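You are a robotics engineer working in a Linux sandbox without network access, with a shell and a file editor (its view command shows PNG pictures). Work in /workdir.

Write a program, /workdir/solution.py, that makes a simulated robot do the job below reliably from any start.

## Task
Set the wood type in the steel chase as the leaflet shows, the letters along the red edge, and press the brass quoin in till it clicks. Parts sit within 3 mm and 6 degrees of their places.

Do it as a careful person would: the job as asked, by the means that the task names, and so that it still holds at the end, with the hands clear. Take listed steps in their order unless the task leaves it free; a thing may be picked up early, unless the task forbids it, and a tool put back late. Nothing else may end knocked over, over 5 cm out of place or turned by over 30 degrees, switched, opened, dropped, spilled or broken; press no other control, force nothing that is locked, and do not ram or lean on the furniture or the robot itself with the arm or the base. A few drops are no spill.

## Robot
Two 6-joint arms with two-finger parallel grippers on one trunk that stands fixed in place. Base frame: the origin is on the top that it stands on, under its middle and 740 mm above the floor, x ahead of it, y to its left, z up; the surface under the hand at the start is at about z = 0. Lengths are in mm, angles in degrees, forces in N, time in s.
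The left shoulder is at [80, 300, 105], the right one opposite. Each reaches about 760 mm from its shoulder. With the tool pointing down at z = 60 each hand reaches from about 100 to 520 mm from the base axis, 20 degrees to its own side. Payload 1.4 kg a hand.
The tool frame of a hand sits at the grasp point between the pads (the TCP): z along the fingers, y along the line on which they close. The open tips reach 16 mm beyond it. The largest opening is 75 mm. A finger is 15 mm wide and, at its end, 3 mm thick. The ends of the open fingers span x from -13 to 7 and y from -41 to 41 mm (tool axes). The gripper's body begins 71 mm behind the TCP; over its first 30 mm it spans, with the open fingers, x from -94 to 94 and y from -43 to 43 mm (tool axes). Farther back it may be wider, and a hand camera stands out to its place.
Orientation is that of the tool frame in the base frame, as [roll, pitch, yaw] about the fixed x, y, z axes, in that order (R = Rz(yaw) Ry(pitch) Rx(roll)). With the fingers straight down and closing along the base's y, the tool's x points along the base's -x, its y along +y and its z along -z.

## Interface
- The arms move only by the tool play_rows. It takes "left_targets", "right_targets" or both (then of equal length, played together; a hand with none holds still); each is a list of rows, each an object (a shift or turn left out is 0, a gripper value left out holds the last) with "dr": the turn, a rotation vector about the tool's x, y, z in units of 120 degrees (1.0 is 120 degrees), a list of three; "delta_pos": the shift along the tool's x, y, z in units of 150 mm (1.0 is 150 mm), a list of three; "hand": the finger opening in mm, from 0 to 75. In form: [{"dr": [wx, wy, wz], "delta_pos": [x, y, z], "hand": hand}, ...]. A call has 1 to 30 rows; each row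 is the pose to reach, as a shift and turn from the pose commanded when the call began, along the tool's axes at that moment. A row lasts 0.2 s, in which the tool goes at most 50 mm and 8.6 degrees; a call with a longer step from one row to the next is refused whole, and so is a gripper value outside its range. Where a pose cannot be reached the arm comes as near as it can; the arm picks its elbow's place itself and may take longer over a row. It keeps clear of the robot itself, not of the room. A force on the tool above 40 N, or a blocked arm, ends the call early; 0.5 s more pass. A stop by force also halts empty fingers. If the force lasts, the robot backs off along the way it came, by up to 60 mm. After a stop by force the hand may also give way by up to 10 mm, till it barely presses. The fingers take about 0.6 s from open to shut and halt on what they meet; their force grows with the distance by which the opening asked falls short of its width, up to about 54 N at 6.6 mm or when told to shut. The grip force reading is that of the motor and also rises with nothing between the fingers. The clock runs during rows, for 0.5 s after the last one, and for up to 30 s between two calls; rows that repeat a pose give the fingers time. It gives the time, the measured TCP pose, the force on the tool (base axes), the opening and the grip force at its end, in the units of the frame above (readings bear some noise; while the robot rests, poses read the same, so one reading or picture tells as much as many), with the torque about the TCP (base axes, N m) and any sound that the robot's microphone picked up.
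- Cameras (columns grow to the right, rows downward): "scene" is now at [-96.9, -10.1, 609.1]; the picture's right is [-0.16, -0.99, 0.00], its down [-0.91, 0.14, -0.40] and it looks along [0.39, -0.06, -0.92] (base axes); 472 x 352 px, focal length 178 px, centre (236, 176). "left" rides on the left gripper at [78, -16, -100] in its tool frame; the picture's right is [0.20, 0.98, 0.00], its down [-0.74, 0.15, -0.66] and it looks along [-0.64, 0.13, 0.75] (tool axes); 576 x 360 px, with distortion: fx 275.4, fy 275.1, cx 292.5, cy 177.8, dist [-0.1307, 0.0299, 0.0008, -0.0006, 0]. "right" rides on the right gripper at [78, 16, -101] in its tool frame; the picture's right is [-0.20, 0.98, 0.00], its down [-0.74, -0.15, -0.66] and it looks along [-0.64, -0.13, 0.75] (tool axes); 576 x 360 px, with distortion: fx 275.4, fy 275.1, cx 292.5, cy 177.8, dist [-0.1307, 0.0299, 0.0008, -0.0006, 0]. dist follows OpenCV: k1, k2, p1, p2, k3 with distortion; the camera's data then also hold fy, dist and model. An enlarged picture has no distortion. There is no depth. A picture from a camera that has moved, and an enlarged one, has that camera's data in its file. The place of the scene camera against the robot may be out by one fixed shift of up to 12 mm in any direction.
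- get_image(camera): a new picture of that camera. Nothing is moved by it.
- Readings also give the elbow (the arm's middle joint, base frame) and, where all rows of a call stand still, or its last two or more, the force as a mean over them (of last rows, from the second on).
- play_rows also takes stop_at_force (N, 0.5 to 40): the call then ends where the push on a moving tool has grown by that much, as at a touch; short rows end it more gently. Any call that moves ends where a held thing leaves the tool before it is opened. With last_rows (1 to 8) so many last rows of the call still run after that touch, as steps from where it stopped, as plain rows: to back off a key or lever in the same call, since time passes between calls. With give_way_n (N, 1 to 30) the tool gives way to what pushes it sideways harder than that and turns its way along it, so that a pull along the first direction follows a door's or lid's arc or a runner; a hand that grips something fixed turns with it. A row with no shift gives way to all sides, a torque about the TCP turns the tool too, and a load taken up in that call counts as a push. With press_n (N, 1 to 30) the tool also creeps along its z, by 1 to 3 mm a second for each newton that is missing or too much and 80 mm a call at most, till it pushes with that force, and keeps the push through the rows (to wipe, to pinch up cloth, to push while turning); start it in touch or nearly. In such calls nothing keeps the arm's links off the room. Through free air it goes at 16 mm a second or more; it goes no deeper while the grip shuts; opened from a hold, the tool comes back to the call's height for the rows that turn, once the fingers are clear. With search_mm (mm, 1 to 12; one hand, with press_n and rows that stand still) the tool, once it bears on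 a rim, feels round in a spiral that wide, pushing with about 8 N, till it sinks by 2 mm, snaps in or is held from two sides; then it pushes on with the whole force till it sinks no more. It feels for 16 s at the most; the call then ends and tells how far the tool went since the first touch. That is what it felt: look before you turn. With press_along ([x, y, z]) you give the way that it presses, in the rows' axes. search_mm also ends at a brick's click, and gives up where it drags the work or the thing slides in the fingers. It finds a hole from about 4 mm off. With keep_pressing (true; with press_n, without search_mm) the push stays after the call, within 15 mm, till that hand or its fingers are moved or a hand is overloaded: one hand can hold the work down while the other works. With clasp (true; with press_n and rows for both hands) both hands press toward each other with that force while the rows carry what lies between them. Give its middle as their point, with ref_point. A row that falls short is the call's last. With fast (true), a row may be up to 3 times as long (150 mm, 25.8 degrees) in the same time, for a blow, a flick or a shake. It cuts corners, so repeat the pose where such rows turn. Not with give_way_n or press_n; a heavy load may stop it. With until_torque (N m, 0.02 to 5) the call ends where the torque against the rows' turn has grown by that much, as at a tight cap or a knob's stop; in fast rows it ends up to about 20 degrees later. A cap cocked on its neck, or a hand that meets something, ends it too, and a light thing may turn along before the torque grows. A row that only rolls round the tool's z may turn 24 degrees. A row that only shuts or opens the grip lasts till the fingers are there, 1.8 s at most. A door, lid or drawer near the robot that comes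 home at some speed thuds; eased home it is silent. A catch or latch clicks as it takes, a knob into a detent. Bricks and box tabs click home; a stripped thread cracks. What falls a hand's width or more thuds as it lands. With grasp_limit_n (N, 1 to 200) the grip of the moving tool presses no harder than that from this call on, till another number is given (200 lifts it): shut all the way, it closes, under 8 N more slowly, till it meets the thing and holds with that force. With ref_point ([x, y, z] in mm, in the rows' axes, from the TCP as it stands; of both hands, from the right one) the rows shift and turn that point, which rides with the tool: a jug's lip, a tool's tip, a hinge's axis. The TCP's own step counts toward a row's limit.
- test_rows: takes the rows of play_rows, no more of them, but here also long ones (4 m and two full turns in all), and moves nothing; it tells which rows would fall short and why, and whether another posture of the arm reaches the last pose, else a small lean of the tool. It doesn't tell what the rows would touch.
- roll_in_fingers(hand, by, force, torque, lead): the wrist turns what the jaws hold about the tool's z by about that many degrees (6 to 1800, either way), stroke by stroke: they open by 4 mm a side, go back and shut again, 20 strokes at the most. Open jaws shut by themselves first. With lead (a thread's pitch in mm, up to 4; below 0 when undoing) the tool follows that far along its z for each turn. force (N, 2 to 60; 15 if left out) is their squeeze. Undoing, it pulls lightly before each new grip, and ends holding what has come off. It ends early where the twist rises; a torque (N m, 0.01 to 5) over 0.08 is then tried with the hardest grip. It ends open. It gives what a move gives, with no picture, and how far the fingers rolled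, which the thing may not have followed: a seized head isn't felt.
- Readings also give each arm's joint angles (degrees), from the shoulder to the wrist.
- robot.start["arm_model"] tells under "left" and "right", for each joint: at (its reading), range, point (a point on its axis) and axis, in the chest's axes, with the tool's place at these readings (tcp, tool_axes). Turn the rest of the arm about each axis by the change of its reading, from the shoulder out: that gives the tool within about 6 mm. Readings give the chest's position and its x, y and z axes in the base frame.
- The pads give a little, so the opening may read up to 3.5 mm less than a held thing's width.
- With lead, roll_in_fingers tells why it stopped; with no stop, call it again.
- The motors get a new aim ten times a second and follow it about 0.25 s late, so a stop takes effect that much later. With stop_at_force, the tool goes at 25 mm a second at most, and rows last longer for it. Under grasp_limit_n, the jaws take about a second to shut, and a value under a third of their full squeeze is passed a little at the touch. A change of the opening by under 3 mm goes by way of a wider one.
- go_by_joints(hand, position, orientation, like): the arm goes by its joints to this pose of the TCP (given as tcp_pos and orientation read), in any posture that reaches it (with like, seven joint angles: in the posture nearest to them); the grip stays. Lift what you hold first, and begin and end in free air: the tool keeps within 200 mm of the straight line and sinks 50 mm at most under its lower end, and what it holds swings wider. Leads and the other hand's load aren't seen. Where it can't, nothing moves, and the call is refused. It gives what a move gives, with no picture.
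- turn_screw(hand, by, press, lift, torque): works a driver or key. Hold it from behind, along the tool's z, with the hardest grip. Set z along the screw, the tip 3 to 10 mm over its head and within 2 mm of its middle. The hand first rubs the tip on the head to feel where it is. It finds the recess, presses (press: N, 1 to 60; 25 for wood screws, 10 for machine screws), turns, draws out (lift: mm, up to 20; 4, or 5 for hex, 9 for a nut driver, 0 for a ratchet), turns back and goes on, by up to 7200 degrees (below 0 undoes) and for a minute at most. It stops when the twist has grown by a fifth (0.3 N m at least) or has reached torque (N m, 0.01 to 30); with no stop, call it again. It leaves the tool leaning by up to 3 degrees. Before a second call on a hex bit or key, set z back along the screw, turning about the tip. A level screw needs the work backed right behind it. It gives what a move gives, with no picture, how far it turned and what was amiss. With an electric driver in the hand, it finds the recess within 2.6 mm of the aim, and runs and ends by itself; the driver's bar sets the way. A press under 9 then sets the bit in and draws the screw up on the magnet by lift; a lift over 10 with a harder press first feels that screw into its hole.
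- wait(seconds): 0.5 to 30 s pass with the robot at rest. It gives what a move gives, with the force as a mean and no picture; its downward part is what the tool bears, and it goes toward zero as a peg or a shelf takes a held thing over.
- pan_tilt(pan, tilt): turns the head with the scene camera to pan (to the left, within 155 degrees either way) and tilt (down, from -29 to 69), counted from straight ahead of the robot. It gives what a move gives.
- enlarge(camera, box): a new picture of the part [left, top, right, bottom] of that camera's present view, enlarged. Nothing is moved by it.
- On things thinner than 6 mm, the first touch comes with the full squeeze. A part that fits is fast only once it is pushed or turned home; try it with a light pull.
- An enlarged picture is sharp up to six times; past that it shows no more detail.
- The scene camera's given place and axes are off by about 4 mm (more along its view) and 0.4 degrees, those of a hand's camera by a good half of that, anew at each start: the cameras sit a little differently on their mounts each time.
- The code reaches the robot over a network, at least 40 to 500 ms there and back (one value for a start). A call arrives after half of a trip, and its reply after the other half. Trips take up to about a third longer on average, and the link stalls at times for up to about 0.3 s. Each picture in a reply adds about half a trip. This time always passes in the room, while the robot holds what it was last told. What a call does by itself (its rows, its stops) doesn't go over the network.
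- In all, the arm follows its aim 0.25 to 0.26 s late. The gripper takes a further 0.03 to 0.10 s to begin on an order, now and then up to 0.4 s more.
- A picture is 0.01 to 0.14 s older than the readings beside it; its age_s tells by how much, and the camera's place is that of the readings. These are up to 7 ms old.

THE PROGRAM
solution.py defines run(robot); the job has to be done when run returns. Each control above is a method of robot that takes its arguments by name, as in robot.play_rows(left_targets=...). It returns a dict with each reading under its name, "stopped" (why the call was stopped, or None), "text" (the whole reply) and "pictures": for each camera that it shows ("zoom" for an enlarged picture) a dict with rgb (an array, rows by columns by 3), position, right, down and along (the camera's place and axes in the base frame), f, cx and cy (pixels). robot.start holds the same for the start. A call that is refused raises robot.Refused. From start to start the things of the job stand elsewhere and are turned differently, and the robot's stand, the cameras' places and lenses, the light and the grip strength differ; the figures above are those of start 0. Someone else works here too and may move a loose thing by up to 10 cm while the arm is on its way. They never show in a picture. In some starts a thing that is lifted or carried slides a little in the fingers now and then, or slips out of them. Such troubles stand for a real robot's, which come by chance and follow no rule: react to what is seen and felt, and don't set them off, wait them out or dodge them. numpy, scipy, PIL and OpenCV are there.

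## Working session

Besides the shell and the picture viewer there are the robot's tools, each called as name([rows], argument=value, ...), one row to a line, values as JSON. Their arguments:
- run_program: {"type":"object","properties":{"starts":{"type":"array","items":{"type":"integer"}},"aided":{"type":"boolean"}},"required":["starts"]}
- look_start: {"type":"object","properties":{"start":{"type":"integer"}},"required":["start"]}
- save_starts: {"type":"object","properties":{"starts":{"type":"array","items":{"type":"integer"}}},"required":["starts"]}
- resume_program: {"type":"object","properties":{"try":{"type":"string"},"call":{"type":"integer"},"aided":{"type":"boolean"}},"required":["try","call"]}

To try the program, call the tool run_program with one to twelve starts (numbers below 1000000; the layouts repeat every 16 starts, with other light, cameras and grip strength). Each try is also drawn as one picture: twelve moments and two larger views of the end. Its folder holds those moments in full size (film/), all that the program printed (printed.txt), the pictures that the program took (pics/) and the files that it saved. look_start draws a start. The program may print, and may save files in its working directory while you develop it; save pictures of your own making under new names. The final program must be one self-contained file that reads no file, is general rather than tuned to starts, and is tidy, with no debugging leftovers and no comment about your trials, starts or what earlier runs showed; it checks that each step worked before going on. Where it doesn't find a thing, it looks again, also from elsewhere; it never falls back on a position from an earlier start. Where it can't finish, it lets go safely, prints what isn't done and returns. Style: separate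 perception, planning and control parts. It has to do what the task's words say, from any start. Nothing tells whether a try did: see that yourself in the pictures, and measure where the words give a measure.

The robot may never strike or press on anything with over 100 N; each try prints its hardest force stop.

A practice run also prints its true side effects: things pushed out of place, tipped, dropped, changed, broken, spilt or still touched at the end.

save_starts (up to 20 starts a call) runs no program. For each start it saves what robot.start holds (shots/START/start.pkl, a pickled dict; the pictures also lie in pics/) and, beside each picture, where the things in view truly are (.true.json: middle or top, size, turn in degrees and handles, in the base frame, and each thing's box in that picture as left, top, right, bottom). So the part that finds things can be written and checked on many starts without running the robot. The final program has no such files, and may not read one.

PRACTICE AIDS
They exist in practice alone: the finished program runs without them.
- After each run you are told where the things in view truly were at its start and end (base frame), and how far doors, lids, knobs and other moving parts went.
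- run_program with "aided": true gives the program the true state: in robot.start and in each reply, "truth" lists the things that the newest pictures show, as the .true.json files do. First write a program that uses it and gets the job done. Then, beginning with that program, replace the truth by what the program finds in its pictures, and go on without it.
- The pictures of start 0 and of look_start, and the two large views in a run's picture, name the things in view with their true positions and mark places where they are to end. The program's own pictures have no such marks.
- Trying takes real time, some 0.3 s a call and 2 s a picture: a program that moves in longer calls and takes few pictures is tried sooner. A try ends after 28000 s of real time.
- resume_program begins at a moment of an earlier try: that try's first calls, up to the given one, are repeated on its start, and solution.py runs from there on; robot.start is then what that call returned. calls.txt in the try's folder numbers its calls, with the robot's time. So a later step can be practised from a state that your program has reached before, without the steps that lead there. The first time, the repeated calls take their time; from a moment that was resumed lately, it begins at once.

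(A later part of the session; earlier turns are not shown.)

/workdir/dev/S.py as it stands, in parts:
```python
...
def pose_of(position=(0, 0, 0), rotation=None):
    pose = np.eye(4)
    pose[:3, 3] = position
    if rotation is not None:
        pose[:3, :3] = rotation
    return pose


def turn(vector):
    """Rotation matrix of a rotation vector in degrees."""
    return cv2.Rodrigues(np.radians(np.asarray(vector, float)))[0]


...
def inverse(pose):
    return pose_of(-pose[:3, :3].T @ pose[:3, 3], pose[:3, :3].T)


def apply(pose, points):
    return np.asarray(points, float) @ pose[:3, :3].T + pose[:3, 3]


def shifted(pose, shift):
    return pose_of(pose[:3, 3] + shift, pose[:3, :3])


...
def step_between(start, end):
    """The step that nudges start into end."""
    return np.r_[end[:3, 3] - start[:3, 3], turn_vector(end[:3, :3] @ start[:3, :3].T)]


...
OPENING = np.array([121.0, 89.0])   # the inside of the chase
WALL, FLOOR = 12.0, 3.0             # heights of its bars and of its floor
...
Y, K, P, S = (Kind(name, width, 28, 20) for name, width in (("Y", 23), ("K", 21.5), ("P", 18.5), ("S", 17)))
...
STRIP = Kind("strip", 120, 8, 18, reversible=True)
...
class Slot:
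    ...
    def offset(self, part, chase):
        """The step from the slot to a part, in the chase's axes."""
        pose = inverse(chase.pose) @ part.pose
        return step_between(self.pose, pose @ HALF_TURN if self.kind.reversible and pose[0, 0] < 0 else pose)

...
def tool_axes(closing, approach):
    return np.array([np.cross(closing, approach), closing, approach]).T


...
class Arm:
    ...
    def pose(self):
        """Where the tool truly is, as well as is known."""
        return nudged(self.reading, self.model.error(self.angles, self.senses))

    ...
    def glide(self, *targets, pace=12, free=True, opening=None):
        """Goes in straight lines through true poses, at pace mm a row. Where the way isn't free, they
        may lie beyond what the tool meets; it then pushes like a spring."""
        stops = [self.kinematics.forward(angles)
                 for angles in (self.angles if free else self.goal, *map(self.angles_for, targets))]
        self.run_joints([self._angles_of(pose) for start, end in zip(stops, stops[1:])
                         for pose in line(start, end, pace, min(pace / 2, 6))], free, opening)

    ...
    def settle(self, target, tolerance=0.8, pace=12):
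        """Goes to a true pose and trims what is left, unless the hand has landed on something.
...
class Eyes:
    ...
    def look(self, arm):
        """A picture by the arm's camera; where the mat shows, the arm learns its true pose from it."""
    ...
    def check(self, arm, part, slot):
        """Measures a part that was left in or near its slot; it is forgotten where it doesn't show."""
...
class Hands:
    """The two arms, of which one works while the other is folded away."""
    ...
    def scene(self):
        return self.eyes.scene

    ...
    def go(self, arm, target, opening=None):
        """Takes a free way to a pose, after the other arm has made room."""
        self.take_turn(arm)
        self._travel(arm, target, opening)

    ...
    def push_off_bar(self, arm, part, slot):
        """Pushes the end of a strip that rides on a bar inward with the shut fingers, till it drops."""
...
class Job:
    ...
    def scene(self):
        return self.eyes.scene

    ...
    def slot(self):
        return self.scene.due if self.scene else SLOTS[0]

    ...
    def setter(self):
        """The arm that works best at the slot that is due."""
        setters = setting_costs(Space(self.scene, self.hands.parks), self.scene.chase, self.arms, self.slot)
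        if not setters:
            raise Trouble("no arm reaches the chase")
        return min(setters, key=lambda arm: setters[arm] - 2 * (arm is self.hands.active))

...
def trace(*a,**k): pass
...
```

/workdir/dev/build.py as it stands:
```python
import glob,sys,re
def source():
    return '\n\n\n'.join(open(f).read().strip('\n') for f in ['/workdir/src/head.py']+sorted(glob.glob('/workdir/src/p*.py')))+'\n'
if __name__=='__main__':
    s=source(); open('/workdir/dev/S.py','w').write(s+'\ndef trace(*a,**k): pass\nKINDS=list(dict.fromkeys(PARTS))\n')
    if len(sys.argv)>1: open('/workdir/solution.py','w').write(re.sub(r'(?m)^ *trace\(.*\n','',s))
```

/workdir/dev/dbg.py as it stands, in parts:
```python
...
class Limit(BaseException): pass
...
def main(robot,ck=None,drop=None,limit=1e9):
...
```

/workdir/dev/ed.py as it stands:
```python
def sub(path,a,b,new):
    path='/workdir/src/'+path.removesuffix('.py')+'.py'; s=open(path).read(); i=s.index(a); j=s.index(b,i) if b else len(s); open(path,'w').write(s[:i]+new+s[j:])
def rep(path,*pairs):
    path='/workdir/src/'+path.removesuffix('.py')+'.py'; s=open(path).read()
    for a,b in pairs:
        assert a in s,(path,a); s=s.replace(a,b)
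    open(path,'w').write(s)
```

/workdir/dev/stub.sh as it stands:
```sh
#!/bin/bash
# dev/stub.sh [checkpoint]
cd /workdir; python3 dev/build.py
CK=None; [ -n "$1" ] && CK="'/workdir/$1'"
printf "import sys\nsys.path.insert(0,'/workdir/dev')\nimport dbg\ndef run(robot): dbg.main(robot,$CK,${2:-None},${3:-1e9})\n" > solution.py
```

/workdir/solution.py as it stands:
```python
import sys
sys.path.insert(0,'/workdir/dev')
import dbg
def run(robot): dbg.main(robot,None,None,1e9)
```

```bash
cd /workdir; cat src/head.py src/p0_geometry.py src/p2_view.py | grep -v "^\s*trace(" | cut -c1-150
```

```text
import itertools
import math
from collections import Counter
from contextlib import suppress
from dataclasses import dataclass, field, replace
from functools import cached_property, lru_cache, partial

import cv2
import numpy as np
from numpy.linalg import norm
from scipy.optimize import linprog
from scipy.spatial import cKDTree
from scipy.spatial.transform import Rotation
# ======================================================================================
# Geometry: poses are 4 x 4 matrices, lengths mm, angles degrees
# ======================================================================================

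EX, EY, EZ = np.eye(3)
BALL = np.array([np.divide(way, norm(way)) for way in itertools.product((-1, 0, 1), repeat=3) if any(way)])
HALF_TURN = np.diag([-1.0, -1, 1, 1])


def pose_of(position=(0, 0, 0), rotation=None):
    pose = np.eye(4)
    pose[:3, 3] = position
    if rotation is not None:
        pose[:3, :3] = rotation
    return pose


def turn(vector):
    """Rotation matrix of a rotation vector in degrees."""
    return cv2.Rodrigues(np.radians(np.asarray(vector, float)))[0]


def turn_vector(rotation):
    return Rotation.from_matrix(rotation).as_rotvec(degrees=True)


def inverse(pose):
    return pose_of(-pose[:3, :3].T @ pose[:3, 3], pose[:3, :3].T)


def apply(pose, points):
    return np.asarray(points, float) @ pose[:3, :3].T + pose[:3, 3]


def shifted(pose, shift):
    return pose_of(pose[:3, 3] + shift, pose[:3, :3])


def nudged(pose, step):
    """The pose shifted by step[:3] and turned about its own origin by step[3:], in outer axes."""
    return pose_of(pose[:3, 3] + step[:3], turn(step[3:]) @ pose[:3, :3])


def step_between(start, end):
    """The step that nudges start into end."""
    return np.r_[end[:3, 3] - start[:3, 3], turn_vector(end[:3, :3] @ start[:3, :3].T)]


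def gap_between(start, end):
    """Distance and angle between two poses."""
    step = step_between(start, end)
    return norm(step[:3]), norm(step[3:])


def line(start, end, distance, angle):
    """Poses from start (left out) to end, at most that distance and angle apart."""
    step = step_between(start, end)
    count = math.ceil(max(norm(step[:3]) / distance, norm(step[3:]) / angle, 1))
    return [nudged(start, step * k / count) for k in range(1, count)] + [end]


def unit(vectors):
    return vectors / np.maximum(norm(vectors, axis=-1, keepdims=True), 1e-9)


def angle_about(axis, start, end):
    """The turn about axis that brings start closest to end."""
    (a, b, c), (d, e, f), (g, h, i) = axis, start, end
    sine = a * (e * i - f * h) + b * (f * g - d * i) + c * (d * h - e * g)
    return math.degrees(math.atan2(sine, start @ end - (axis @ start) * (axis @ end)))


def turn_onto(start, end):
    """The least rotation that takes the direction start to the direction end."""
    axis = unit(np.cross(start, end))
    return turn(axis * angle_about(axis, start, end))


def upright(heading):
    """The tool's axes with the fingers down and its x at that heading."""
    return turn(EZ * heading) @ np.diag([1.0, -1, -1])


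def raster(*ticks):
    return np.array(list(itertools.product(*ticks)), float)


def box_corners(low, high):
    return raster(*zip(low, high))


def cylinder(radius, height):
    """Points round the top of an upright cylinder about the origin."""
    return np.array([turn(EZ * angle) @ [radius, 0, height] for angle in range(0, 360, 20)])


def spread(sizes, frame=None):
    """Information matrix of a step with independent errors of these sizes, along the axes of a frame."""
    axes = np.eye(6) if frame is None else np.kron(np.eye(2), frame[:3, :3])
    return axes @ np.diag(1 / np.square(np.asarray(sizes, float))) @ axes.T
# ======================================================================================
# Perception: pictures, and where they were taken
# ======================================================================================

MAT_TONE = np.array([-0.4, 2.5, 0.0])


class View:
    """A picture with its lens and the pose of its camera."""

    def __init__(self, picture):
        self.rgb = picture["rgb"]
        self.size = np.array(self.rgb.shape[1::-1])
        self.focal = np.array([picture["f"], picture.get("fy", picture["f"])])
        self.centre = np.array([picture["cx"], picture["cy"]]) - 0.5
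        self.distortion = np.array(picture.get("dist", np.zeros(5)), float)
        axes = np.array([picture["right"], picture["down"], picture["along"]], float).T
        self.pose = pose_of(picture["position"], Rotation.from_matrix(axes).as_matrix())
        self.clear = np.pad(np.ones(self.size[::-1] - 4, bool), 2)

    @property
    def eye(self):
        return self.pose[:3, 3]

    def _bend(self, flat):
        k1, k2, p1, p2, k3 = self.distortion
        x, y = flat[..., 0], flat[..., 1]
        r2 = np.minimum(x * x + y * y, 3)
        gain = r2 * (k1 + r2 * (k2 + r2 * k3))
        return np.stack([x * gain + 2 * p1 * x * y + p2 * (r2 + 2 * x * x),
                         y * gain + 2 * p2 * x * y + p1 * (r2 + 2 * y * y)], -1)

    def project(self, points):
        local = (np.asarray(points, float) - self.eye) @ self.pose[:3, :3]
        flat = local[..., :2] / np.maximum(local[..., 2:], 1)
        if self.distortion.any():
            flat = flat + self._bend(flat)
        return flat * self.focal + self.centre

    def rays(self, pixels):
        """Directions of pixels in the camera's own axes."""
        bent = flat = (np.asarray(pixels, float) - self.centre) / self.focal
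        for _ in range(10 if self.distortion.any() else 0):
            flat = bent - self._bend(flat)
        return np.concatenate([flat, np.ones_like(flat[..., :1])], -1)

    def on_level(self, pixels, height):
        """Where the rays of pixels meet the level plane at that height."""
        rays = self.rays(pixels) @ self.pose[:3, :3].T
        return self.eye + rays * (height - self.eye[2]) / np.minimum(rays[..., 2:], -1e-3)

    def shows(self, pixels):
        """Which pixels lie in the picture and aren't hidden by the robot."""
        columns, rows = np.moveaxis(np.clip(np.round(pixels), 0, self.size - 1).astype(int), -1, 0)
        return self.clear[rows, columns]

    def hide(self, points):
        """Marks the hull of these points as blocked from sight."""
        corners = np.clip(self.project(points), -9000, 9000).astype(np.int32)
        self.clear = cv2.fillConvexPoly(self.clear.astype(np.uint8), cv2.convexHull(corners), 0) > 0

    def scale(self, point):
        """Pixels per mm at that point."""
        return self.focal[0] / max((point - self.eye) @ self.pose[:3, 2], 1)

    @cached_property
    def colours(self):
        return cv2.GaussianBlur(self.rgb.astype(np.float32), (0, 0), 0.7)

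    @cached_property
    def raw_tones(self):
        return np.log(self.colours + 15) @ np.float32([[1, 0.17, 0.5], [0, 0.17, -1], [-1, 0.17, 0.5]])

    @cached_property
    def cast(self):
        """The colour cast, as judged by the mat: the coolest of the things that aren't dark."""
        few = self.raw_tones[::3, ::3].reshape(-1, 3)
        lit = few[few[:, 1] > np.median(few[:, 1]) - 0.3]
        coolest = lit[lit[:, 0] < np.percentile(lit[:, 0], 2) + 0.13]
        return np.float32((np.median(coolest, 0) - MAT_TONE) * [1, 0, 1])

    @cached_property
    def tones(self):
        """Warmth, lightness and purpleness."""
        return self.raw_tones - self.cast

    @cached_property
    def blue(self):
        return is_blue(self.tones)


def match_exposure(tile, whole):
    """Gives an enlarged part of a picture the exposure and the colour cast of the whole."""
    small = cv2.resize(tile.rgb, (40, 30), interpolation=cv2.INTER_AREA)
    pixels = (np.dstack(np.meshgrid(np.arange(40), np.arange(30))) + 0.5) * tile.size / [40, 30]
    wanted = sample(whole.colours, tile.rays(pixels)[..., :2] * whole.focal + whole.centre)
    fair = np.maximum(small, wanted).max(2) < 235
    if fair.sum() > 20:
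        tile.rgb = tile.rgb * np.float32(wanted[fair].mean(0) / small[fair].mean(0))
    tile.cast = whole.cast


def top_view(views, low, high, height, scale):
    """Views from one eye, pieced together as a picture of the level area from low to high."""
    eye = views[0].eye
    columns, rows = ((np.array(high) - low)[::-1] * scale).astype(int)
    top = View({"rgb": np.zeros((rows, columns, 3), np.float32), "f": (eye[2] - height) * scale,
                "cx": (high[1] - eye[1]) * scale, "cy": (high[0] - eye[0]) * scale,
                "position": eye, "right": -EY, "down": -EX, "along": -EZ})
    ground = top.on_level(np.dstack(np.meshgrid(np.arange(columns), np.arange(rows))), height)
    shown = np.zeros((rows, columns), bool)
    for view in views:
        corners = view.size * box_corners([0, 0], [1, 1])
        reached = np.clip(top.project(view.on_level(corners, height)), 0, top.size).astype(int)
        (left, upper), (right, lower) = (reached.min(0), reached.max(0)) if len(views) > 1 else ((0, 0), top.size)
        if left < right and upper < lower:
            area = np.s_[upper:lower, left:right]
            pixels = view.project(ground[area])
            taken = view.shows(pixels)
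            painted = taken | ~shown[area] & ((pixels >= 0) & (pixels < view.size)).all(2)
            top.rgb[area][painted] = sample(view.rgb, pixels)[painted]
            shown[area] |= taken
    top.clear &= shown
    top.cast = views[0].cast
    return top


def sample(image, pixels):
    """The image's values at these (rows x columns x 2) pixel positions."""
    pixels = np.asarray(pixels, np.float32)
    return cv2.remap(image, pixels[..., 0], pixels[..., 1], cv2.INTER_LINEAR,
                     borderMode=cv2.BORDER_REPLICATE)


def is_blue(tones):
    return tones[..., 0] < MAT_TONE[0] / 2


def finger_point(view, y):
    """The point of the finger that ends near this y, in a view that is posed in tool axes."""
    ys, zs = np.arange(y - 12, y + 12, 0.1), np.arange(2, 32, 0.1)
    pixels = view.project(np.stack(np.broadcast_arrays(APEX[0], ys[None], zs[:, None]), -1))
    light = sample(view.colours[..., 2], pixels)
    dark = light < (np.percentile(light, 2) + np.median(light[-80:])) / 2
    if not dark[0].any():
        return None
    patches = cv2.connectedComponents(np.uint8(dark))[1]
    finger = patches == np.bincount(patches[0][dark[0]]).argmax()
    last = np.flatnonzero(np.r_[99, finger.sum(1)] > 12)[-1] - 1
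    beyond = is_blue(sample(view.tones, pixels))[last + 5:]
    if last < 30 or finger[last - 20].sum() > 75 or not beyond.size or beyond.mean() < 0.9:
        return None
    return np.array([APEX[0], ys[np.nonzero(finger[last - 6:last])[1]].mean(), zs[last]])


def mount_from_fingers(view, opening):
    """The camera's pose in the tool frame, shifted till the open fingers show where they are."""
    apart = opening + 2 * APEX[1]
    points = [finger_point(view, side * apart / 2) for side in (-1, 1)]
    if any(point is None for point in points):
        return None
    rays = unit(np.array(points) - view.eye)
    lengths, misfit, _, _ = np.linalg.lstsq(rays.T * [-1, 1], apart * EY, rcond=None)
    shift = APEX * [1, 0, 1] - view.eye - lengths @ rays / 2
    return shifted(view.pose, shift) if misfit[0] < 1.5 and norm(shift) < 10 else None


def grid_lines(view):
    """Rays to points on the mat's light lines, and the planes through the eye that hold them."""
    image = cv2.GaussianBlur(view.rgb.astype(np.float32), (0, 0), 1.0)
    on_mat = cv2.erode((view.blue & view.clear).astype(np.uint8), np.ones((7, 7)), borderValue=0) > 0
    grey = np.log(image.mean(2) + 5)
    gx, gy, gxx, gyy, gxy = (cv2.Sobel(grey, cv2.CV_32F, dx, dy, scale=2 ** (dx + dy) / 16)
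                             for dx, dy in ((1, 0), (0, 1), (2, 0), (0, 2), (1, 1)))
    root = np.hypot((gxx - gyy) / 2, gxy)
    across, along = (gxx + gyy) / 2 - root, (gxx + gyy) / 2 + root
    angle = np.arctan2(cv2.GaussianBlur(-gxy, (0, 0), 1.5), cv2.GaussianBlur((gyy - gxx) / 2, (0, 0), 1.5)) / 2
    offset = -(gx * np.cos(angle) + gy * np.sin(angle)) / np.minimum(across, -1e-6)
    found = on_mat & (across < -0.006) & (np.abs(offset) < 0.6) & (np.abs(along) < -0.5 * across)
    normals = np.stack([np.cos(angle[found]), np.sin(angle[found])], 1)
    pixels = np.argwhere(found)[:, ::-1] + offset[found][:, None] * normals
    if len(pixels) < 50:
        return np.zeros((0, 3)), np.zeros((0, 3))
    tangents, tree = normals[:, ::-1] * [-1, 1], cKDTree(pixels)
    for span in (4, 9):
        (miss_a, a), (miss_b, b) = tree.query(pixels + span * tangents), tree.query(pixels - span * tangents)
        met = np.maximum(miss_a, miss_b) < 1.3
        tangents = np.where(met[:, None], unit(pixels[a] - pixels[b]), tangents)
    rays = view.rays(pixels[met])
    return rays, unit(np.cross(rays, view.rays((pixels + tangents)[met])))


def square_to_grid(rotation, planes):
    """Turns the camera till the lines run along the axes; tells for each line the axis it crosses."""
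    for tolerance in (0.15, 0.1, 0.07, 0.05, 0.03, 0.02, 0.02, 0.02):
        normals = planes @ rotation.T
        crosses = (np.abs(normals[:, 1]) > np.abs(normals[:, 0])).astype(int)
        directions = np.eye(3)[1 - crosses]
        misfit = (normals * directions).sum(1)
        slope = np.cross(normals, directions)
        weighted = slope.T / (1 + (misfit / tolerance) ** 2) ** 2
        rotation = turn(np.degrees(-np.linalg.solve(weighted @ slope + 0.05 * np.eye(3), weighted @ misfit))) @ rotation
    return rotation, crosses, np.abs(misfit) < 0.08


def grid_guesses(rotation, eye, rays, crosses):
    """Camera poses near this one at which the lines fall into step with the grid, best first."""
    few = slice(None, None, len(rays) // 500 + 1)
    rays, crosses = rays[few], crosses[few]
    heights = eye[2] + np.arange(-18, 18.1, 0.4)
    guesses = []
    for lean in itertools.product((-0.5, 0, 0.5), repeat=2):
        leaned = turn(np.r_[lean, 0] * min(1, 200 / eye[2])) @ rotation
        flat = rays @ leaned.T
        flat = flat[:, :2] / -flat[:, 2:]
        weight = np.exp(-((flat - np.median(flat, 0)) ** 2).sum(1) / 0.6)
        beat = np.stack([np.exp(2j * np.pi / GRID * np.outer(heights, flat[crosses == k, k]).astype(np.float32))
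                         @ weight[crosses == k] for k in (0, 1)], 1)
        best = np.abs(beat).sum(1).argmax()
        position = np.r_[-np.angle(beat[best]) * GRID / (2 * np.pi), heights[best]]
        guesses.append((np.abs(beat[best]).sum(), pose_of(position, leaned)))
    return [pose for _, pose in sorted(guesses, key=lambda guess: -guess[0])]


def lock_to_grid(camera, rays, crosses, focal):
    """Refines a camera pose on the grid; gives it with its information and the share of lines met."""
    axes = np.eye(3)[crosses]
    for tolerance in (3, 2, 1.5, 1, 0.7, 0.5, 0.4, 0.4):
        world = rays @ camera[:3, :3].T
        reach = (world * axes).sum(1) / -world[:, 2]
        gradient = camera[2, 3] * (axes + reach[:, None] * EZ) / -world[:, 2:]
        mm_per_pixel = norm(gradient, axis=1) / focal
        misfit = ((camera[crosses, 3] + camera[2, 3] * reach + GRID / 2) % GRID - GRID / 2) / mm_per_pixel
        slope = np.c_[axes[:, :2], reach, np.radians(np.cross(world, gradient))] / mm_per_pixel[:, None]
        weighted = slope.T / (1 + (misfit / tolerance) ** 2) ** 2
        information = weighted @ slope + 1e-3 * np.eye(6)
        camera = nudged(camera, -np.linalg.solve(information, weighted @ misfit))
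    share = min(np.mean(np.abs(misfit[crosses == k]) < 0.8) for k in (0, 1))
    return camera, information, share


def locate_on_grid(views, grid):
    """The true pose of the camera that took these views, to the nearest grid cell of its given
    pose; None where too little of the mat shows. grid is the frame of a crossing of lines."""
    rays, planes = (np.vstack(each) for each in zip(*map(grid_lines, views)))
    given = inverse(grid) @ views[0].pose
    below = (rays @ given[:3, :3].T)[:, 2] < -0.4 * norm(rays, axis=1)
    few = slice(None, None, int(below.sum()) // 12000 + 1)
    rays, planes = rays[below][few], planes[below][few]
    if len(rays) < 400:
        return None
    rotation, crosses, straight = square_to_grid(given[:3, :3], planes)
    rays, crosses = rays[straight], crosses[straight]
    if min(np.sum(crosses == 0), np.sum(crosses == 1)) < 120:
        return None
    for guess in grid_guesses(rotation, given[:3, 3], rays, crosses)[:4]:
        camera, information, share = lock_to_grid(guess, rays, crosses, views[0].focal[0])
        if share > 0.8 and np.linalg.inv(information)[2, 2] < 0.5 ** 2:
            middle = np.median(rays, 0)
            spots = [pose[:3, 3] - pose[:3, :3] @ middle * pose[2, 3] / (pose[2, :3] @ middle)
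                     for pose in (given, camera)]
            return grid @ shifted(camera, np.round((spots[0] - spots[1]) / GRID) * GRID)
    return None


@dataclass
class Mat:
    """The cutting mat; its pose is that of the middle of its top, where two lines cross."""
    pose: np.ndarray

    def inset(self, points):
        """How far inside the mat's border points lie."""
        return (MAT_SIZE / 2 - np.abs(apply(inverse(self.pose), points)[..., :2])).min(-1)

    @property
    def corners(self):
        return apply(self.pose, box_corners([*-MAT_SIZE / 2, 0], [*MAT_SIZE / 2, 0]))

    def borders_near(self, point, reach):
        """The outward directions of the borders within reach of a point."""
        local = apply(inverse(self.pose), point)
        inset = MAT_SIZE / 2 - np.abs(local[:2])
        return [self.pose[:3, k] * np.sign(local[k]) for k in (0, 1) if abs(inset[k]) < reach and inset.min() > -reach]


def sight_mat(whole):
    """Roughly the pose of the mat in a whole picture of the table; None where it doesn't show."""
    rough = top_view([whole], *TABLE, MAT_TOP, 0.25)
    blue = cv2.morphologyEx((rough.blue & rough.clear).astype(np.uint8), cv2.MORPH_OPEN, np.ones((7, 7)))
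    if blue.sum() < 2000:
        return None
    spots = rough.on_level(np.argwhere(blue)[:, ::-1], MAT_TOP)
    middle, _, angle = cv2.minAreaRect(spots[:, :2].astype(np.float32))
    return pose_of([*middle, MAT_TOP], turn(EZ * ((angle + 45) % 90 - 45)))


def find_mat(whole, tiles, grid):
    """The mat that was sighted at the pose grid, from a whole picture and its enlarged tiles.
    These views get their true pose."""
    camera = locate_on_grid(tiles, grid)
    if camera is None:
        return None
    central = whole.project(grid[:3, 3])
    whole.pose = camera
    drift = grid[:3, 3] - whole.on_level(central, MAT_TOP)
    grid, camera = shifted(grid, drift), shifted(camera, drift)
    for view in (whole, *tiles):
        view.pose = camera
    fine = top_view(tiles, *TABLE, MAT_TOP, 0.5)
    cells = np.dstack(np.meshgrid(np.arange(-30, 30) + 0.5, np.arange(-65, 65) + 0.5, [0], indexing="ij"))
    pixels = fine.project(apply(grid, GRID * cells))
    votes = (np.where(is_blue(sample(fine.tones, pixels)), 1, -0.3) * fine.shows(pixels)).astype(np.float32)
    cover = cv2.matchTemplate(votes, np.ones((MAT_SIZE / GRID).astype(int), np.float32), cv2.TM_CCORR)
    corner = GRID * (cells[np.unravel_index(cover.argmax(), cover.shape)][:2] - 0.5)
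    return Mat(grid @ pose_of([*(corner + MAT_SIZE / 2), 0]))
```

```bash
cd /workdir; python3 dev/build.py x; grep -n -i "trial\|start [0-9]\|earlier\|debug\|todo\|xxx\|hack\|truth\|open(\|pickle\|imwrite\|imread\|\btrace(" solution.py; awk 'length>125{print FILENAME": "FNR": "length}' src/*.py; dev/stub.sh
```

```text
1307:    if np.trace(doubt) < 2.5 ** 2 and norm((view.eye - expected)[:2]) < 3.5:
src/p1_things.py: 88: 127
src/p3_things.py: 223: 197
src/p3_things.py: 244: 130
src/p3_things.py: 341: 132
src/p3_things.py: 372: 126
src/p3_things.py: 386: 136
src/p3_things.py: 453: 127
src/p3_things.py: 475: 134
src/p4_scene.py: 69: 128
src/p4_scene.py: 72: 171
src/p6_plans.py: 109: 132
src/p6_plans.py: 283: 139
src/p7_arm.py: 166: 156
src/p8_eyes.py: 126: 127
src/p8_eyes.py: 130: 134
src/p9_hands.py: 285: 128
src/pa_job.py: 112: 238
```

```bash
cd /workdir; head -12 keep/solution_054.py; awk '/^\[85[0-9]\]/{n=1} n>=1' runs/046_start121/trace.txt | cut -c1-140 | head -36; ls runs/046_start121/ck | sort -n | tail -22 | tr '\n' ' '; grep -n "def fit_in_chase" -A42 src/p3_things.py src/p4_scene.py | cut -d- -f3- | cut -c1-170
```

```text
import itertools
import math
from collections import Counter
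from contextlib import suppress
from dataclasses import dataclass, field, replace
from functools import cached_property, lru_cache, partial

import cv2
import numpy as np
from numpy.linalg import norm
from scipy.optimize import linprog
from scipy.spatial import cKDTree
[850]    settle 1 [-0.2 -0.4 -0.5 -0.  -0.  -0.4] 
[851] gripped 7.1 8 54.9 
[855] look left (array([-0.3, -0.6, -0.2]), True) 
[855] chase 0.73 [-0.03  0.52 -0.   -0.    0.    0.06] #124
[856] fit_held 0.72 [-0.  -0.2  0. ] across 0.0 swing -0.0 
[856] held strip 0.72 7.1 #125
[858]    settle 1 [-0.5  0.2 -1.3  0.3 -0.2 -0.3] 
[859]    settle 0 [ 0.1 -0.8  0.5  0.1 -0.2  0.2] 
[860] down [ 1.1 -5.2  1.2  0.1 -1.3  0.1] [-0.8 -0.7  2.5] 
[864] look left (array([-0.3, -0.4, -0.1]), True) 
[864] chase 0.73 [ 0.22 -0.71 -0.   -0.    0.   -0.2 ] #126
[865] check strip 0.46 [-0.  -9.1 -0.  -0.  -0.   0. ] #127
[865] step 10 strip 9.1 0 
[868] look left (array([-0. , -0.2,  0.2]), True) 
[869]    settle 0 [ 0.7  0.2  1.6 -0.2  0.   0.2] 
[874]    settle 3 [-0.2 -0.7  4.9 -0.1 -0.2 -0.1] 
[875] pushed [-2.4  0.3  3.7 -0.1  1.2  0. ] [-0.8  0.7  0.4] 
[877] look left (array([ 0.8,  0.9, -0.1]), True) 
[877] chase 0.77 [ 0.02  0.29 -0.    0.    0.    0.21] #128
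[878] check strip 0.44 [-0.  -1.9 -0.   0.   0.   0.7] #129
[878] step 10 strip 1.9 1 
[881] look left (array([-0.8, -0.1,  0.1]), True) 
[881] chase 0.79 [ 0.36  0.15 -0.    0.   -0.   -0.12] #130
[882] row #131
[882]    level/amiss 0.13 [-0.  -0.9 -0.   0.   0.   0.1] 0.53 [-0.2  3.7  4.  90.  -0.  -0. ] 
[882]    in row strip 0.53 [-0.2  3.7  4.  90.  -0.  -0. ] 
[882] step 10 strip None 1 
[887] look left (array([-0.3, -0.3, -0.1]), True) 
[888] seed [221. -18.  20.] 0.66 strip 0.61 [230. -54.  13.] 90 
[888] scan [230. -54.   6.] 1 [] #132
[888] TROUBLE no hand can take hold of the strip 
[889] step 10 strip None 1 
[892] sync True 
[893] look left (array([0.3, 0.2, 0.1]), True) 
[894] seed [221. -25.  20.] 0.65 strip 0.64 [230. -55.  13.] 90 
[894] scan [230. -54.   6.] 1 [] #133
912.pkl 920.pkl 928.pkl 936.pkl 944.pkl 952.pkl 960.pkl 968.pkl 976.pkl 984.pkl 992.pkl 1000.pkl 1008.pkl 1021.pkl 1025.pkl 1030.pkl 1036.pkl 1045.pkl 1053.pkl 1061.pkl 1069.pkl 1077.pkl src/p3_things.py:189:def fit_in_chase(view, part, slot, scene):
    """Fits a part that was left on the chase's floor near its slot, or a block that rides on something there."""
    kind, home, others = part.kind, scene.chase.pose @ slot.pose, scene.around(part)
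    x, y, _ = apply(inverse(home), part.pose[:3, 3])
    doubts = spread([3, 3, 0.1, 0.2, 0.2, 4] if kind.is_block else [0.1, 3, 0.1, 0.2, 0.2, 4], home)

    def fits(ys):
        starts = raster((x, 0, 3) if kind.is_block else [0], ys, (0, 2.5, 6) if kind is QUOIN else [0])
        return [fit(view, kind, home @ pose_of(start), doubts, 1.5, others) for start in starts]

    flat = best_of(fits((y, y - 2.5, y + 2.5)))
    if kind is STRIP and not flat.is_sure:
        flat = best_of([flat, *fits(-np.arange(0, slot.runway, 2.5))])
    if not kind.is_block or flat.score > 0.85:
        return flat
    raised = best_of(fit(view, kind, start, [3, 3, 4, 6, 6, 4], 2.5, others)
                     for start in (flat.pose, part.pose, shifted(flat.pose, 5 * EZ)))
    trace('   flat/raised', round(flat.score, 2), round(raised.score, 2), step_between(flat.pose, raised.pose).round(1))
    return raised if raised.score > flat.score + 0.08 else flat


def fit_from_the_side(view, kind, home, others):
    """Fits a long part that was pushed home: it stands level, or else one end rides on a bar, it is stuck
    high, or it has tipped over. Seen along its length, these look much alike."""
    lift = WALL - FLOOR
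    stances = [pose_of([4 * side, 0, lift / 2], turn(-EY * side * math.degrees(lift / kind.width))) for side in (-1, 1)]
    stances.append(pose_of(7 * EZ) if kind is QUOIN else pose_of([0, kind.depth / 2, kind.depth / 2], turn(EX * 90)))

    def fitted(stance, play):
        start = Thing(kind, home @ stance)
        seen = fit(view, kind, start.pose, spread([play, 1, 0.1, 0.1, 0.1, 1], home), 1.5, others)
        return seen if np.abs((seen.corners - start.corners) @ home[:3, 1]).max() < 3.5 else start

    level, amiss = fitted(np.eye(4), 0.1), best_of(fitted(stance, 3) for stance in stances)
    trace('   level/amiss', round(level.score, 2), step_between(np.eye(4), inverse(home) @ level.pose).round(1), round(amiss.score, 2), step_between(np.eye(4), inverse(ho
    return amiss if amiss.score > max(level.score + 0.12, 0.45) else level


def fit_held(view, kind, tool, expected):
    """Fits a part in the fingers. A picture says little of depth, and next to nothing for a long part,
    so the part is taken to be as expected unless it has plainly slid or swung."""
    doubts = spread([4, 0.5, 4, 1, 8, 1], tool)
    seen = fit(view, kind, expected, doubts if kind.is_block else spread([1, 0.5, 0.02, 1, 0.02, 1], tool), 2)
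```

```bash
cd /workdir; python3 - <<'E'
import sys; sys.path.insert(0,'dev')
from ed import rep, sub
sub('p9_hands','    def push_home(self, arm, part, slot):','    def push_off_bar(self','''    def _pusher(self, arm, x, y, up):
        """The tool's pose that has the near one of the open fingers at a point of the chase; the far one is raised."""
        facing = -arm.outward
        rotation = turn(EX * 18) @ tool_axes(-EY * facing, -EZ)
        return self.scene.chase.pose @ pose_of([x, y, up] - rotation @ [0, facing * 37.5, TIP], rotation)

    def push_home(self, arm, part, slot):
        """Slides a part toward the red edge with one finger."""
        x, y = slot.pose[:2, 3] + slot.offset(part, self.scene.chase)[:2] - [0, part.kind.depth / 2]
        home, at = slot.pose[1, 3] - part.kind.depth / 2, partial(self._pusher, arm, x)
        self.go(arm, at(y - 8, 38), 75)
        self.eyes.look(arm)
        arm.settle(at(y - 8, 29))
        if arm.settle(at(y - 3, WALL + 3), pace=5) < 4:
            arm.glide(at(min(y + 0.5, home), 7.5), at(home + 2.5, 7.5), pace=2, free=False)
            trace('pushed', step_between(at(home, 7.5), arm.pose).round(1), arm.force)
            arm.glide(at(home - 3, 8), at(home - 3, 28), at(home - 3, 52), pace=6, free=False)
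            part.pose = self.scene.chase.pose @ slot.pose
        else:
            arm.glide(shifted(arm.pose, EZ * 35), pace=6)
        self.eyes.check(arm, part, slot)

    def stand_up(self, arm, part, slot):
        """Pushes a strip that lies flat against the row before it, and levers it up there with one finger."""
        row, at = slot.pose[1, 3] + STRIP.depth / 2, partial(self._pusher, arm, 0)
        edge, y = row - STRIP.height, apply(inverse(self.scene.chase.pose), part.corners)[:, 1].min()
        self.go(arm, at(y - 6, 38), 75)
        self.eyes.look(arm)
        for _ in range(3):      # a finger that finds no room behind it rides on it, and drags it to the row
            arm.settle(at(y - 6, WALL + 5), pace=5)
            arm.glide(at(y - 6, FLOOR), at(edge + 3, FLOOR), pace=1.5, free=False)
            trace('behind', step_between(at(edge, 0), arm.pose).round(1), arm.force)
            if step_between(at(edge, 0), arm.pose)[2] < FLOOR + STRIP.depth - 1.5:
                break
            arm.glide(at(edge + 3, WALL + 8), pace=5, free=False)
            y = edge
        for p in ((edge + 4, 16), (edge + 7, 17), (row - 6, 15), (row - 6, 9)):
            arm.glide(at(*p), pace=1.5, free=False)
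            trace('lever', p, step_between(at(edge, 0), arm.pose).round(1), arm.force)
        arm.glide(at(row - 12, 10), at(row - 12, 28), at(row - 12, 52), pace=6, free=False)
        part.pose = self.scene.chase.pose @ slot.pose

''')
rep('p1_things',('''    def overhang(self, part, chase):''','''    def lies_flat(self, part, chase):
        """Whether a strip lies on its side on the floor, behind the row before it."""
        x, y, z = apply(inverse(chase.pose @ self.pose), part.middle)
        return self.kind is STRIP and part.tilt > 75 and abs(x) < 4 and y < 0 and z < 7 and chase.pose[1, 3] is not None

    def overhang(self, part, chase):'''))
rep('p1_things',(" and chase.pose[1, 3] is not None",""))
rep('pa_job',('''        elif lag is None or pushes >= 3 and not holds:''','''        elif slot.lies_flat(part, scene.chase) and self.levers[self.count] < 4:
            self.levers[self.count] += 1
            self.is_check_due = True
            self.hands.stand_up(self.setter(), part, slot)
        elif lag is None or pushes >= 3 and not holds:'''))
E
grep -n "def tilt" -B2 -A6 src/p3_things.py; grep -n "def is_in_chase" -A6 src/p4_scene.py;  grep -n "def middle" -A3 src/p3_things.py
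```

```text
24-
25-    @property
26:    def tilt(self):
27-        return math.degrees(math.acos(np.clip(self.pose[2, 2], -1, 1)))
28-
29-    @property
30-    def is_on_end(self):
31-        return not self.kind.is_block and abs(self.pose[2, 0]) > 0.7
32-
54:    def is_in_chase(self, part):
55-        return self.chase.covers(apply(part.pose, part.kind.edges.points), -3).any()
56-
57-    def move_chase(self, chase):
58-        """Takes in a new pose of the chase; the type in it goes along."""
59-        for part in self.placed:
60-            part.pose = chase.pose @ inverse(self.chase.pose) @ part.pose
18:    def middle(self):
19-        return apply(self.pose, self.kind.middle)
20-
21-    @property
```

```bash
cd /workdir; python3 - <<'E'
import sys; sys.path.insert(0,'dev')
from ed import rep, sub
rep('p1_things',("part.tilt > 75 and abs(x) < 4 and y < 0 and z < 7","abs(part.pose[2, 1]) > 0.95 and abs(x) < 4 and 0 < -y < self.runway + 4 and z < 7"))
rep('pa_job',('''        elif slot.lies_flat(part, scene.chase) and self.levers[self.count] < 4:
            self.levers[self.count] += 1
            self.is_check_due = True
''','''        elif slot.lies_flat(part, scene.chase):
'''))
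E
dev/stub.sh runs/046_start121/ck/882.pkl None 925; grep -n "middle = \|self.middle" src/p1_things.py
```

```text
122:        self.middle = EZ * height / 2
```

resume_program(try="046_start121", call=882)

```text
start 121: the program ran to its end; ended at 1188 s after 43 calls; force stops 0; side effects: none; picture: runs/055_start121/film.png
truly, at the start (base frame, mm): letter k block middle [386.0, 108.0, 18.0], turned 18.0 degrees; letter o block middle [228.0, -309.0, 18.0], turned -12.0 degrees; letter o block middle [232.0, 210.0, 18.0], turned 151.0 degrees; letter p block middle [321.0, 319.0, 18.0], turned -96.0 degrees; letter s block middle [143.0, -231.0, 9.0], turned -142.0 degrees; bat block middle [393.0, -335.0, 18.0], turned -171.0 degrees; word block middle [217.0, 355.0, 16.0], turned 34.0 degrees; pumpkin block middle [416.0, -163.0, 18.0], turned 106.0 degrees; spacing strip middle [314.0, 208.0, 15.0], turned -36.0 degrees; spacing strip middle [269.0, -216.0, 15.0], turned -154.0 degrees; spring quoin middle [134.0, 203.0, 14.0], turned -3.0 degrees; type project board middle [315.0, -55.0, 3.0], turned -90.0 degrees; steel chase middle [265.0, -55.0, 12.0], turned -90.0 degrees; type leaflet middle [590.0, -54.0, 133.0], turned -92.0 degrees
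truly, at the end (base frame, mm): letter y block middle [297.0, -6.0, 21.0], turned -90.0 degrees; letter k block middle [297.0, -28.0, 21.0], turned -90.0 degrees; letter o block middle [297.0, -49.0, 21.0], turned 90.0 degrees; letter o block middle [297.0, -69.0, 21.0], turned 90.0 degrees; letter p block middle [297.0, -89.0, 21.0], turned -90.0 degrees; letter s block middle [297.0, -107.0, 21.0], turned -90.0 degrees; bat block middle [260.0, -12.0, 21.0], turned -90.0 degrees; word block middle [260.0, -57.0, 21.0], turned -90.0 degrees; pumpkin block middle [260.0, -99.0, 21.0], turned -90.0 degrees; spacing strip middle [236.0, -55.0, 13.0], turned -90.0 degrees; spacing strip middle [279.0, -55.0, 18.0], turned -90.0 degrees; spring quoin middle [134.0, 203.0, 14.0], turned -3.0 degrees; steel chase middle [266.0, -55.0, 12.0], turned -90.0 degrees; type project board middle [315.0, -55.0, 3.0], turned -90.0 degrees; type leaflet middle [590.0, -54.0, 133.0], turned -92.0 degrees
limit
calls 925 cpu 5 MB 146
```

```bash
cd /workdir; cut -c1-170 runs/055_start121/trace.txt
```

```text
[882] step 10 strip None 1 
[885] look left (array([-0.1, -0.1, -0.1]), True) 
[890]    settle 3 [-0.7  0.5  0.4  0.4  0.2  0.1] 
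[891] behind [-5.5 -1.5 12.1 -0.1  0.9 -0.5] [-2.1  2.4  3.8] 
[897]    settle 3 [-0.2 -0.2  0.1  0.2  0.1 -0. ] 
[898] behind [-4.4 -1.6 11.7 -0.5  1.2 -0.2] [-2.7  1.7  3.5] 
[902]    settle 2 [-0.  -0.1 -0.9  0.2 -0.3  0.1] 
[903] behind [-5.3 -0.3 12.2 -0.1  0.6 -0.4] [-3.3  1.6  4.3] 
[905] lever (np.float64(-35.5), 16) [ 2.4  0.9 15.6 -0.1  0.6  0.3] [ 0.6 -0.1  0.2] 
[906] lever (np.float64(-32.5), 17) [ 6.3 -0.6 15.6 -0.   0.6  0.3] [-1.3  1.6 -0.8] 
[907] lever (np.float64(-27.5), 15) [12.4 -1.5 14.5 -0.4  0.4  0. ] [-1.1  2.4  0. ] 
[908] lever (np.float64(-27.5), 9) [12.2  0.2 11.3 -0.3  0.4  0.1] [ 0.3 -1.5  5.3] 
[909] step 10 strip -0.0 1 
[912] look left (array([-0.4, -0.1,  0.2]), True) 
[912] chase 0.79 [ 0.11  0.05 -0.   -0.   -0.   -0.03] #1
[913] seed [217. -28.  20.] 0.25 quoin 0.02 [214. -54.  22.] 0 
[913] seed [217. -70.  20.] 0.25 quoin 0.02 [214. -54.  22.] 0 
[913] seed [217. -98.  20.] 0.24 quoin 0.02 [214. -54.  22.] 0 
[913] seed [217. -48.  20.] 0.21 quoin 0.02 [214. -54.  22.] 0 
[913] seed [217.  -8.  20.] 0.2 quoin 0.02 [214. -54.  22.] 0 
[913] row #2
[913]    level/amiss 0.1 [ 0.   0.7  0.  -0.  -0.   0. ] 0.6 [ 0.6  3.3  4.  90.   0.1  0.1] 
[913]    in row strip 0.6 [ 0.6  3.3  4.  90.   0.1  0.1] 
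[913] step 10 strip None 1 
[916] look left (array([-0., -0., -0.]), True) 
[921]    settle 3 [-0.3 -1.3  0.5 -0.3 -0.4 -0.2] 
[922] behind [-5.5  0.2 11.9 -0.   1.1 -0.4] [-1.9  0.4  2.7] 
```

```bash
cd /workdir; python3 - <<'E'
import sys; sys.path.insert(0,'dev')
from ed import rep, sub
sub('p9_hands','        self.go(arm, at(y - 6, 38), 75)','        for p in (','''        y = max(y - 5, 3 - OPENING[1] / 2)
        self.go(arm, at(y, 38), 75)
        self.eyes.look(arm)
        for shift in (0, 1, -1, 2):     # a finger that finds no room behind it rides on it, and drags it to the row
            arm.settle(at(y + shift, WALL + 4), pace=5)
            arm.glide(at(y + shift, FLOOR), pace=1.5, free=False)
            trace('probe', step_between(at(edge, 0), arm.pose).round(1), arm.force)
            arm.glide(at(edge + 5, FLOOR), pace=1.5, free=False)
            trace('behind', step_between(at(edge, 0), arm.pose).round(1), arm.force)
            if step_between(at(edge, 0), arm.pose)[2] < FLOOR + STRIP.depth - 1.5:
                break
            arm.glide(at(edge + 3, WALL + 8), pace=5, free=False)
''')
E
dev/stub.sh runs/046_start121/ck/882.pkl None 920
```

```text
(no output)
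```

resume_program(try="046_start121", call=882)

```text
start 121: the program ran to its end; ended at 1187 s after 38 calls; force stops 0; side effects: none; picture: runs/056_start121/film.png
truly, at the start (base frame, mm): letter k block middle [386.0, 108.0, 18.0], turned 18.0 degrees; letter o block middle [228.0, -309.0, 18.0], turned -12.0 degrees; letter o block middle [232.0, 210.0, 18.0], turned 151.0 degrees; letter p block middle [321.0, 319.0, 18.0], turned -96.0 degrees; letter s block middle [143.0, -231.0, 9.0], turned -142.0 degrees; bat block middle [393.0, -335.0, 18.0], turned -171.0 degrees; word block middle [217.0, 355.0, 16.0], turned 34.0 degrees; pumpkin block middle [416.0, -163.0, 18.0], turned 106.0 degrees; spacing strip middle [314.0, 208.0, 15.0], turned -36.0 degrees; spacing strip middle [269.0, -216.0, 15.0], turned -154.0 degrees; spring quoin middle [134.0, 203.0, 14.0], turned -3.0 degrees; type project board middle [315.0, -55.0, 3.0], turned -90.0 degrees; steel chase middle [265.0, -55.0, 12.0], turned -90.0 degrees; type leaflet middle [590.0, -54.0, 133.0], turned -92.0 degrees
truly, at the end (base frame, mm): letter y block middle [297.0, -6.0, 21.0], turned -90.0 degrees; letter k block middle [297.0, -28.0, 21.0], turned -90.0 degrees; letter o block middle [297.0, -49.0, 21.0], turned 90.0 degrees; letter o block middle [297.0, -69.0, 21.0], turned 90.0 degrees; letter p block middle [297.0, -89.0, 21.0], turned -90.0 degrees; letter s block middle [297.0, -107.0, 21.0], turned -90.0 degrees; bat block middle [260.0, -12.0, 21.0], turned -90.0 degrees; word block middle [260.0, -57.0, 21.0], turned -90.0 degrees; pumpkin block middle [260.0, -99.0, 21.0], turned -90.0 degrees; spacing strip middle [236.0, -54.0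, 13.0], turned -90.0 degrees; spacing strip middle [279.0, -55.0, 18.0], turned -90.0 degrees; spring quoin middle [134.0, 203.0, 14.0], turned -3.0 degrees; steel chase middle [266.0, -55.0, 12.0], turned -90.0 degrees; type project board middle [315.0, -55.0, 3.0], turned -90.0 degrees; type leaflet middle [590.0, -54.0, 133.0], turned -92.0 degrees
limit
calls 920 cpu 10 MB 148
```

```bash
cd /workdir; grep -v seed $(ls -d runs/0* | tail -1)/trace.txt | cut -c1-150
```

```text
[882] step 10 strip None 1 
[885] look left (array([-0.1, -0.3,  0.1]), True) 
[889]    settle 3 [-0.1 -0.5 -1.1 -0.1 -0.1 -0.2] 
[890] probe [-0.4  0.6  7.8 -0.3 -0.4  0.3] [-0.1 -1.1  2.8] 
[891] behind [ 0.1 -0.5  6.9 -0.   0.3  0.1] [-1.1  2.1  1.5] 
[892] lever (np.float64(-35.5), 16) [ 2.2 -1.  15.6 -0.2  0.7  0.2] [-0.1  0.7 -1.5] 
[893] lever (np.float64(-32.5), 17) [ 4.6 -0.6 16.8 -0.1  0.6  0.3] [-1.   2.3 -0.8] 
[894] lever (np.float64(-27.5), 15) [10.6 -2.  16.2 -0.6  0.4  0.2] [-0.5  1.4  0.2] 
[895] lever (np.float64(-27.5), 9) [10.7 -0.4 11.5 -0.4  0.4  0.3] [ 0.3 -1.9  5.4] 
[896] step 10 strip -0.0 1 
[899] look left (array([-0.6,  0.1,  0.1]), True) 
[899] chase 0.79 [-0.01  0.03 -0.    0.   -0.    0.  ] #1
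[900] row #2
[900]    level/amiss 0.12 [ 0.   0.8  0.  -0.  -0.  -0.1] 0.56 [ 0.3  3.4  4.  90.   0.   0. ] 
[900]    in row strip 0.56 [ 0.3  3.4  4.  90.   0.   0. ] 
[900] step 10 strip None 1 
[903] look left (array([ 0. , -0.2, -0.1]), True) 
[907]    settle 3 [-0.1  0.2 -1.2  0.3 -0.2 -0.1] 
[908] probe [-0.7 -0.3  7.6  0.1 -0.4 -0.1] [ 0.5 -1.6  4.8] 
[909] behind [ 0.4 -0.8  6.6  0.1  0.3 -0.4] [-2.5  2.   1.2] 
[910] lever (np.float64(-35.5), 16) [ 2.9 -0.1 12.6 -0.2  0.7  0.1] [ 0.9 -1.  -0.1] 
[911] lever (np.float64(-32.5), 17) [ 3.3 -1.  15.2  0.2  0.5 -0.5] [-0.8  2.4 -0.7] 
[912] lever (np.float64(-27.5), 15) [10.4 -0.7 15.  -0.2  0.3 -0.1] [-1.   2.  -0.9] 
[913] lever (np.float64(-27.5), 9) [11.8 -1.2 11.6 -0.4  0.2 -0. ] [-0.1 -0.3  2.2] 
[914] step 10 strip 0.0 1 
[917] look left (array([-0.3, -0.1,  0.3]), True) 
[917] chase 0.78 [ 0.09 -0.01 -0.   -0.   -0.    0.03] #3
[918] row #4
[918]    level/amiss 0.1 [-0.   0.1 -0.   0.   0.  -1.1] 0.57 [ 0.2  3.6  4.  90.  -0.  -0. ] 
[918]    in row strip 0.57 [ 0.2  3.6  4.  90.  -0.  -0. ] 
[918] step 10 strip None 1 
```

```bash
cd /workdir; cat > dev/lever.py <<'E'
import dbg, S, numpy as np, json
from S import *
trace=dbg.trace
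def make(robot,paths):
    def stand_up(self, arm, part, slot):
        row, at = slot.pose[1, 3] + STRIP.depth / 2, partial(self._pusher, arm, 0)
        edge = row - STRIP.height; y=3-OPENING[1]/2
        def tell(w):
            r=robot.get_image(camera=arm.side)
            t=[t for t in r['truth'] if 'strip' in t['name'] and t['centre'][0]<255]
            trace(w,step_between(at(edge,0),arm.pose).round(1)[:3],arm.force,[(a['centre'],a['tilt'],a['foot_top_z']) for a in t]); return t
        self.go(arm, at(y, 38), 75); self.eyes.look(arm)
        for path in paths:
            for shift in (0, 1, -1, 2):
                arm.settle(at(y + shift, WALL + 4), pace=5)
                arm.glide(at(y + shift, FLOOR), at(edge + 5, FLOOR), pace=1.5, free=False)
                tell('behind')
                if step_between(at(edge, 0), arm.pose)[2] < FLOOR + STRIP.depth - 1.5: break
                arm.glide(at(edge + 3, WALL + 8), pace=5, free=False)
            for a,b in path:
                arm.glide(at(edge+a,b), pace=1.5, free=False); t=tell((a,b))
            arm.glide(at(row - 14, 10), at(row - 14, 30), pace=6, free=False); t=tell('end')
            if t and t[0]['centre'][2]>16: break
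        raise dbg.Limit()
    S.Hands.stand_up=stand_up
E
cat > solution.py <<'E'
import sys
sys.path.insert(0,'/workdir/dev')
import dbg, lever
def run(robot):
    lever.make(robot,[[(5,7),(5,9),(5,11),(5,13),(5,15),(7,16),(12,15)],[(9,5),(9,8),(9,10),(9,12),(9,14),(9,16),(12,16),(16,14)]])
    dbg.main(robot,'/workdir/runs/046_start121/ck/882.pkl',None,1e9)
E
```

```text
(no output)
```

resume_program(try="046_start121", call=882, aided=true)

```text
start 121: the program crashed; ended at 1113 s after 0 calls; force stops 0; side effects: none; picture: runs/057_start121/film.png
truly, at the start (base frame, mm): letter k block middle [386.0, 108.0, 18.0], turned 18.0 degrees; letter o block middle [228.0, -309.0, 18.0], turned -12.0 degrees; letter o block middle [232.0, 210.0, 18.0], turned 151.0 degrees; letter p block middle [321.0, 319.0, 18.0], turned -96.0 degrees; letter s block middle [143.0, -231.0, 9.0], turned -142.0 degrees; bat block middle [393.0, -335.0, 18.0], turned -171.0 degrees; word block middle [217.0, 355.0, 16.0], turned 34.0 degrees; pumpkin block middle [416.0, -163.0, 18.0], turned 106.0 degrees; spacing strip middle [314.0, 208.0, 15.0], turned -36.0 degrees; spacing strip middle [269.0, -216.0, 15.0], turned -154.0 degrees; spring quoin middle [134.0, 203.0, 14.0], turned -3.0 degrees; type project board middle [315.0, -55.0, 3.0], turned -90.0 degrees; steel chase middle [265.0, -55.0, 12.0], turned -90.0 degrees; type leaflet middle [590.0, -54.0, 133.0], turned -92.0 degrees
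truly, at the end (base frame, mm): letter y block middle [297.0, -6.0, 21.0], turned -90.0 degrees; letter k block middle [297.0, -28.0, 21.0], turned -90.0 degrees; letter o block middle [297.0, -49.0, 21.0], turned 90.0 degrees; letter o block middle [297.0, -69.0, 21.0], turned 90.0 degrees; letter p block middle [297.0, -89.0, 21.0], turned -90.0 degrees; letter s block middle [297.0, -107.0, 21.0], turned -90.0 degrees; bat block middle [260.0, -12.0, 21.0], turned -90.0 degrees; word block middle [260.0, -57.0, 21.0], turned -90.0 degrees; pumpkin block middle [260.0, -99.0, 21.0], turned -90.0 degrees; spacing strip middle [236.0, -55.0, 13.0], turned -90.0 degrees; spacing strip middle [279.0, -55.0, 18.0], turned -90.0 degrees; spring quoin middle [134.0, 203.0, 14.0], turned -3.0 degrees; steel chase middle [266.0, -55.0, 12.0], turned -90.0 degrees; type project board middle [315.0, -55.0, 3.0], turned -90.0 degrees; type leaflet middle [590.0, -54.0, 133.0], turned -92.0 degrees
Traceback (most recent call last):
  File "solution.py", line 5, in run
    lever.make(robot,[[(5,7),(5,9),(5,11),(5,13),(5,15),(7,16),(12,15)],[(9,5),(9,8),(9,10),(9,12),(9,14),(9,16),(12,16),(16,14)]])
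    ~~~~~~~~~~^^^^^^^^^^^^^^^^^^^^^^^^^^^^^^^^^^^^^^^^^^^^^^^^^^^^^^^^^^^^^^^^^^^^^^^^^^^^^^^^^^^^^^^^^^^^^^^^^^^^^^^^^^^^^^^^^^^^^
  File "/workdir/dev/lever.py", line 25, in make
    S.Hands.stand_up=stand_up
    ^^^^^^^
AttributeError: 'Kind' object has no attribute 'Hands'
```

```bash
cd /workdir; grep -v "seed\|settle" $(ls -d runs/0* | tail -1)/trace.txt | cut -c1-150
```

```text
grep: runs/057_start121/trace.txt: No such file or directory
```

```bash
cd /workdir; sed -i 's/    S.Hands.stand_up=/    Hands.stand_up=/' dev/lever.py
```

```text
(no output)
```

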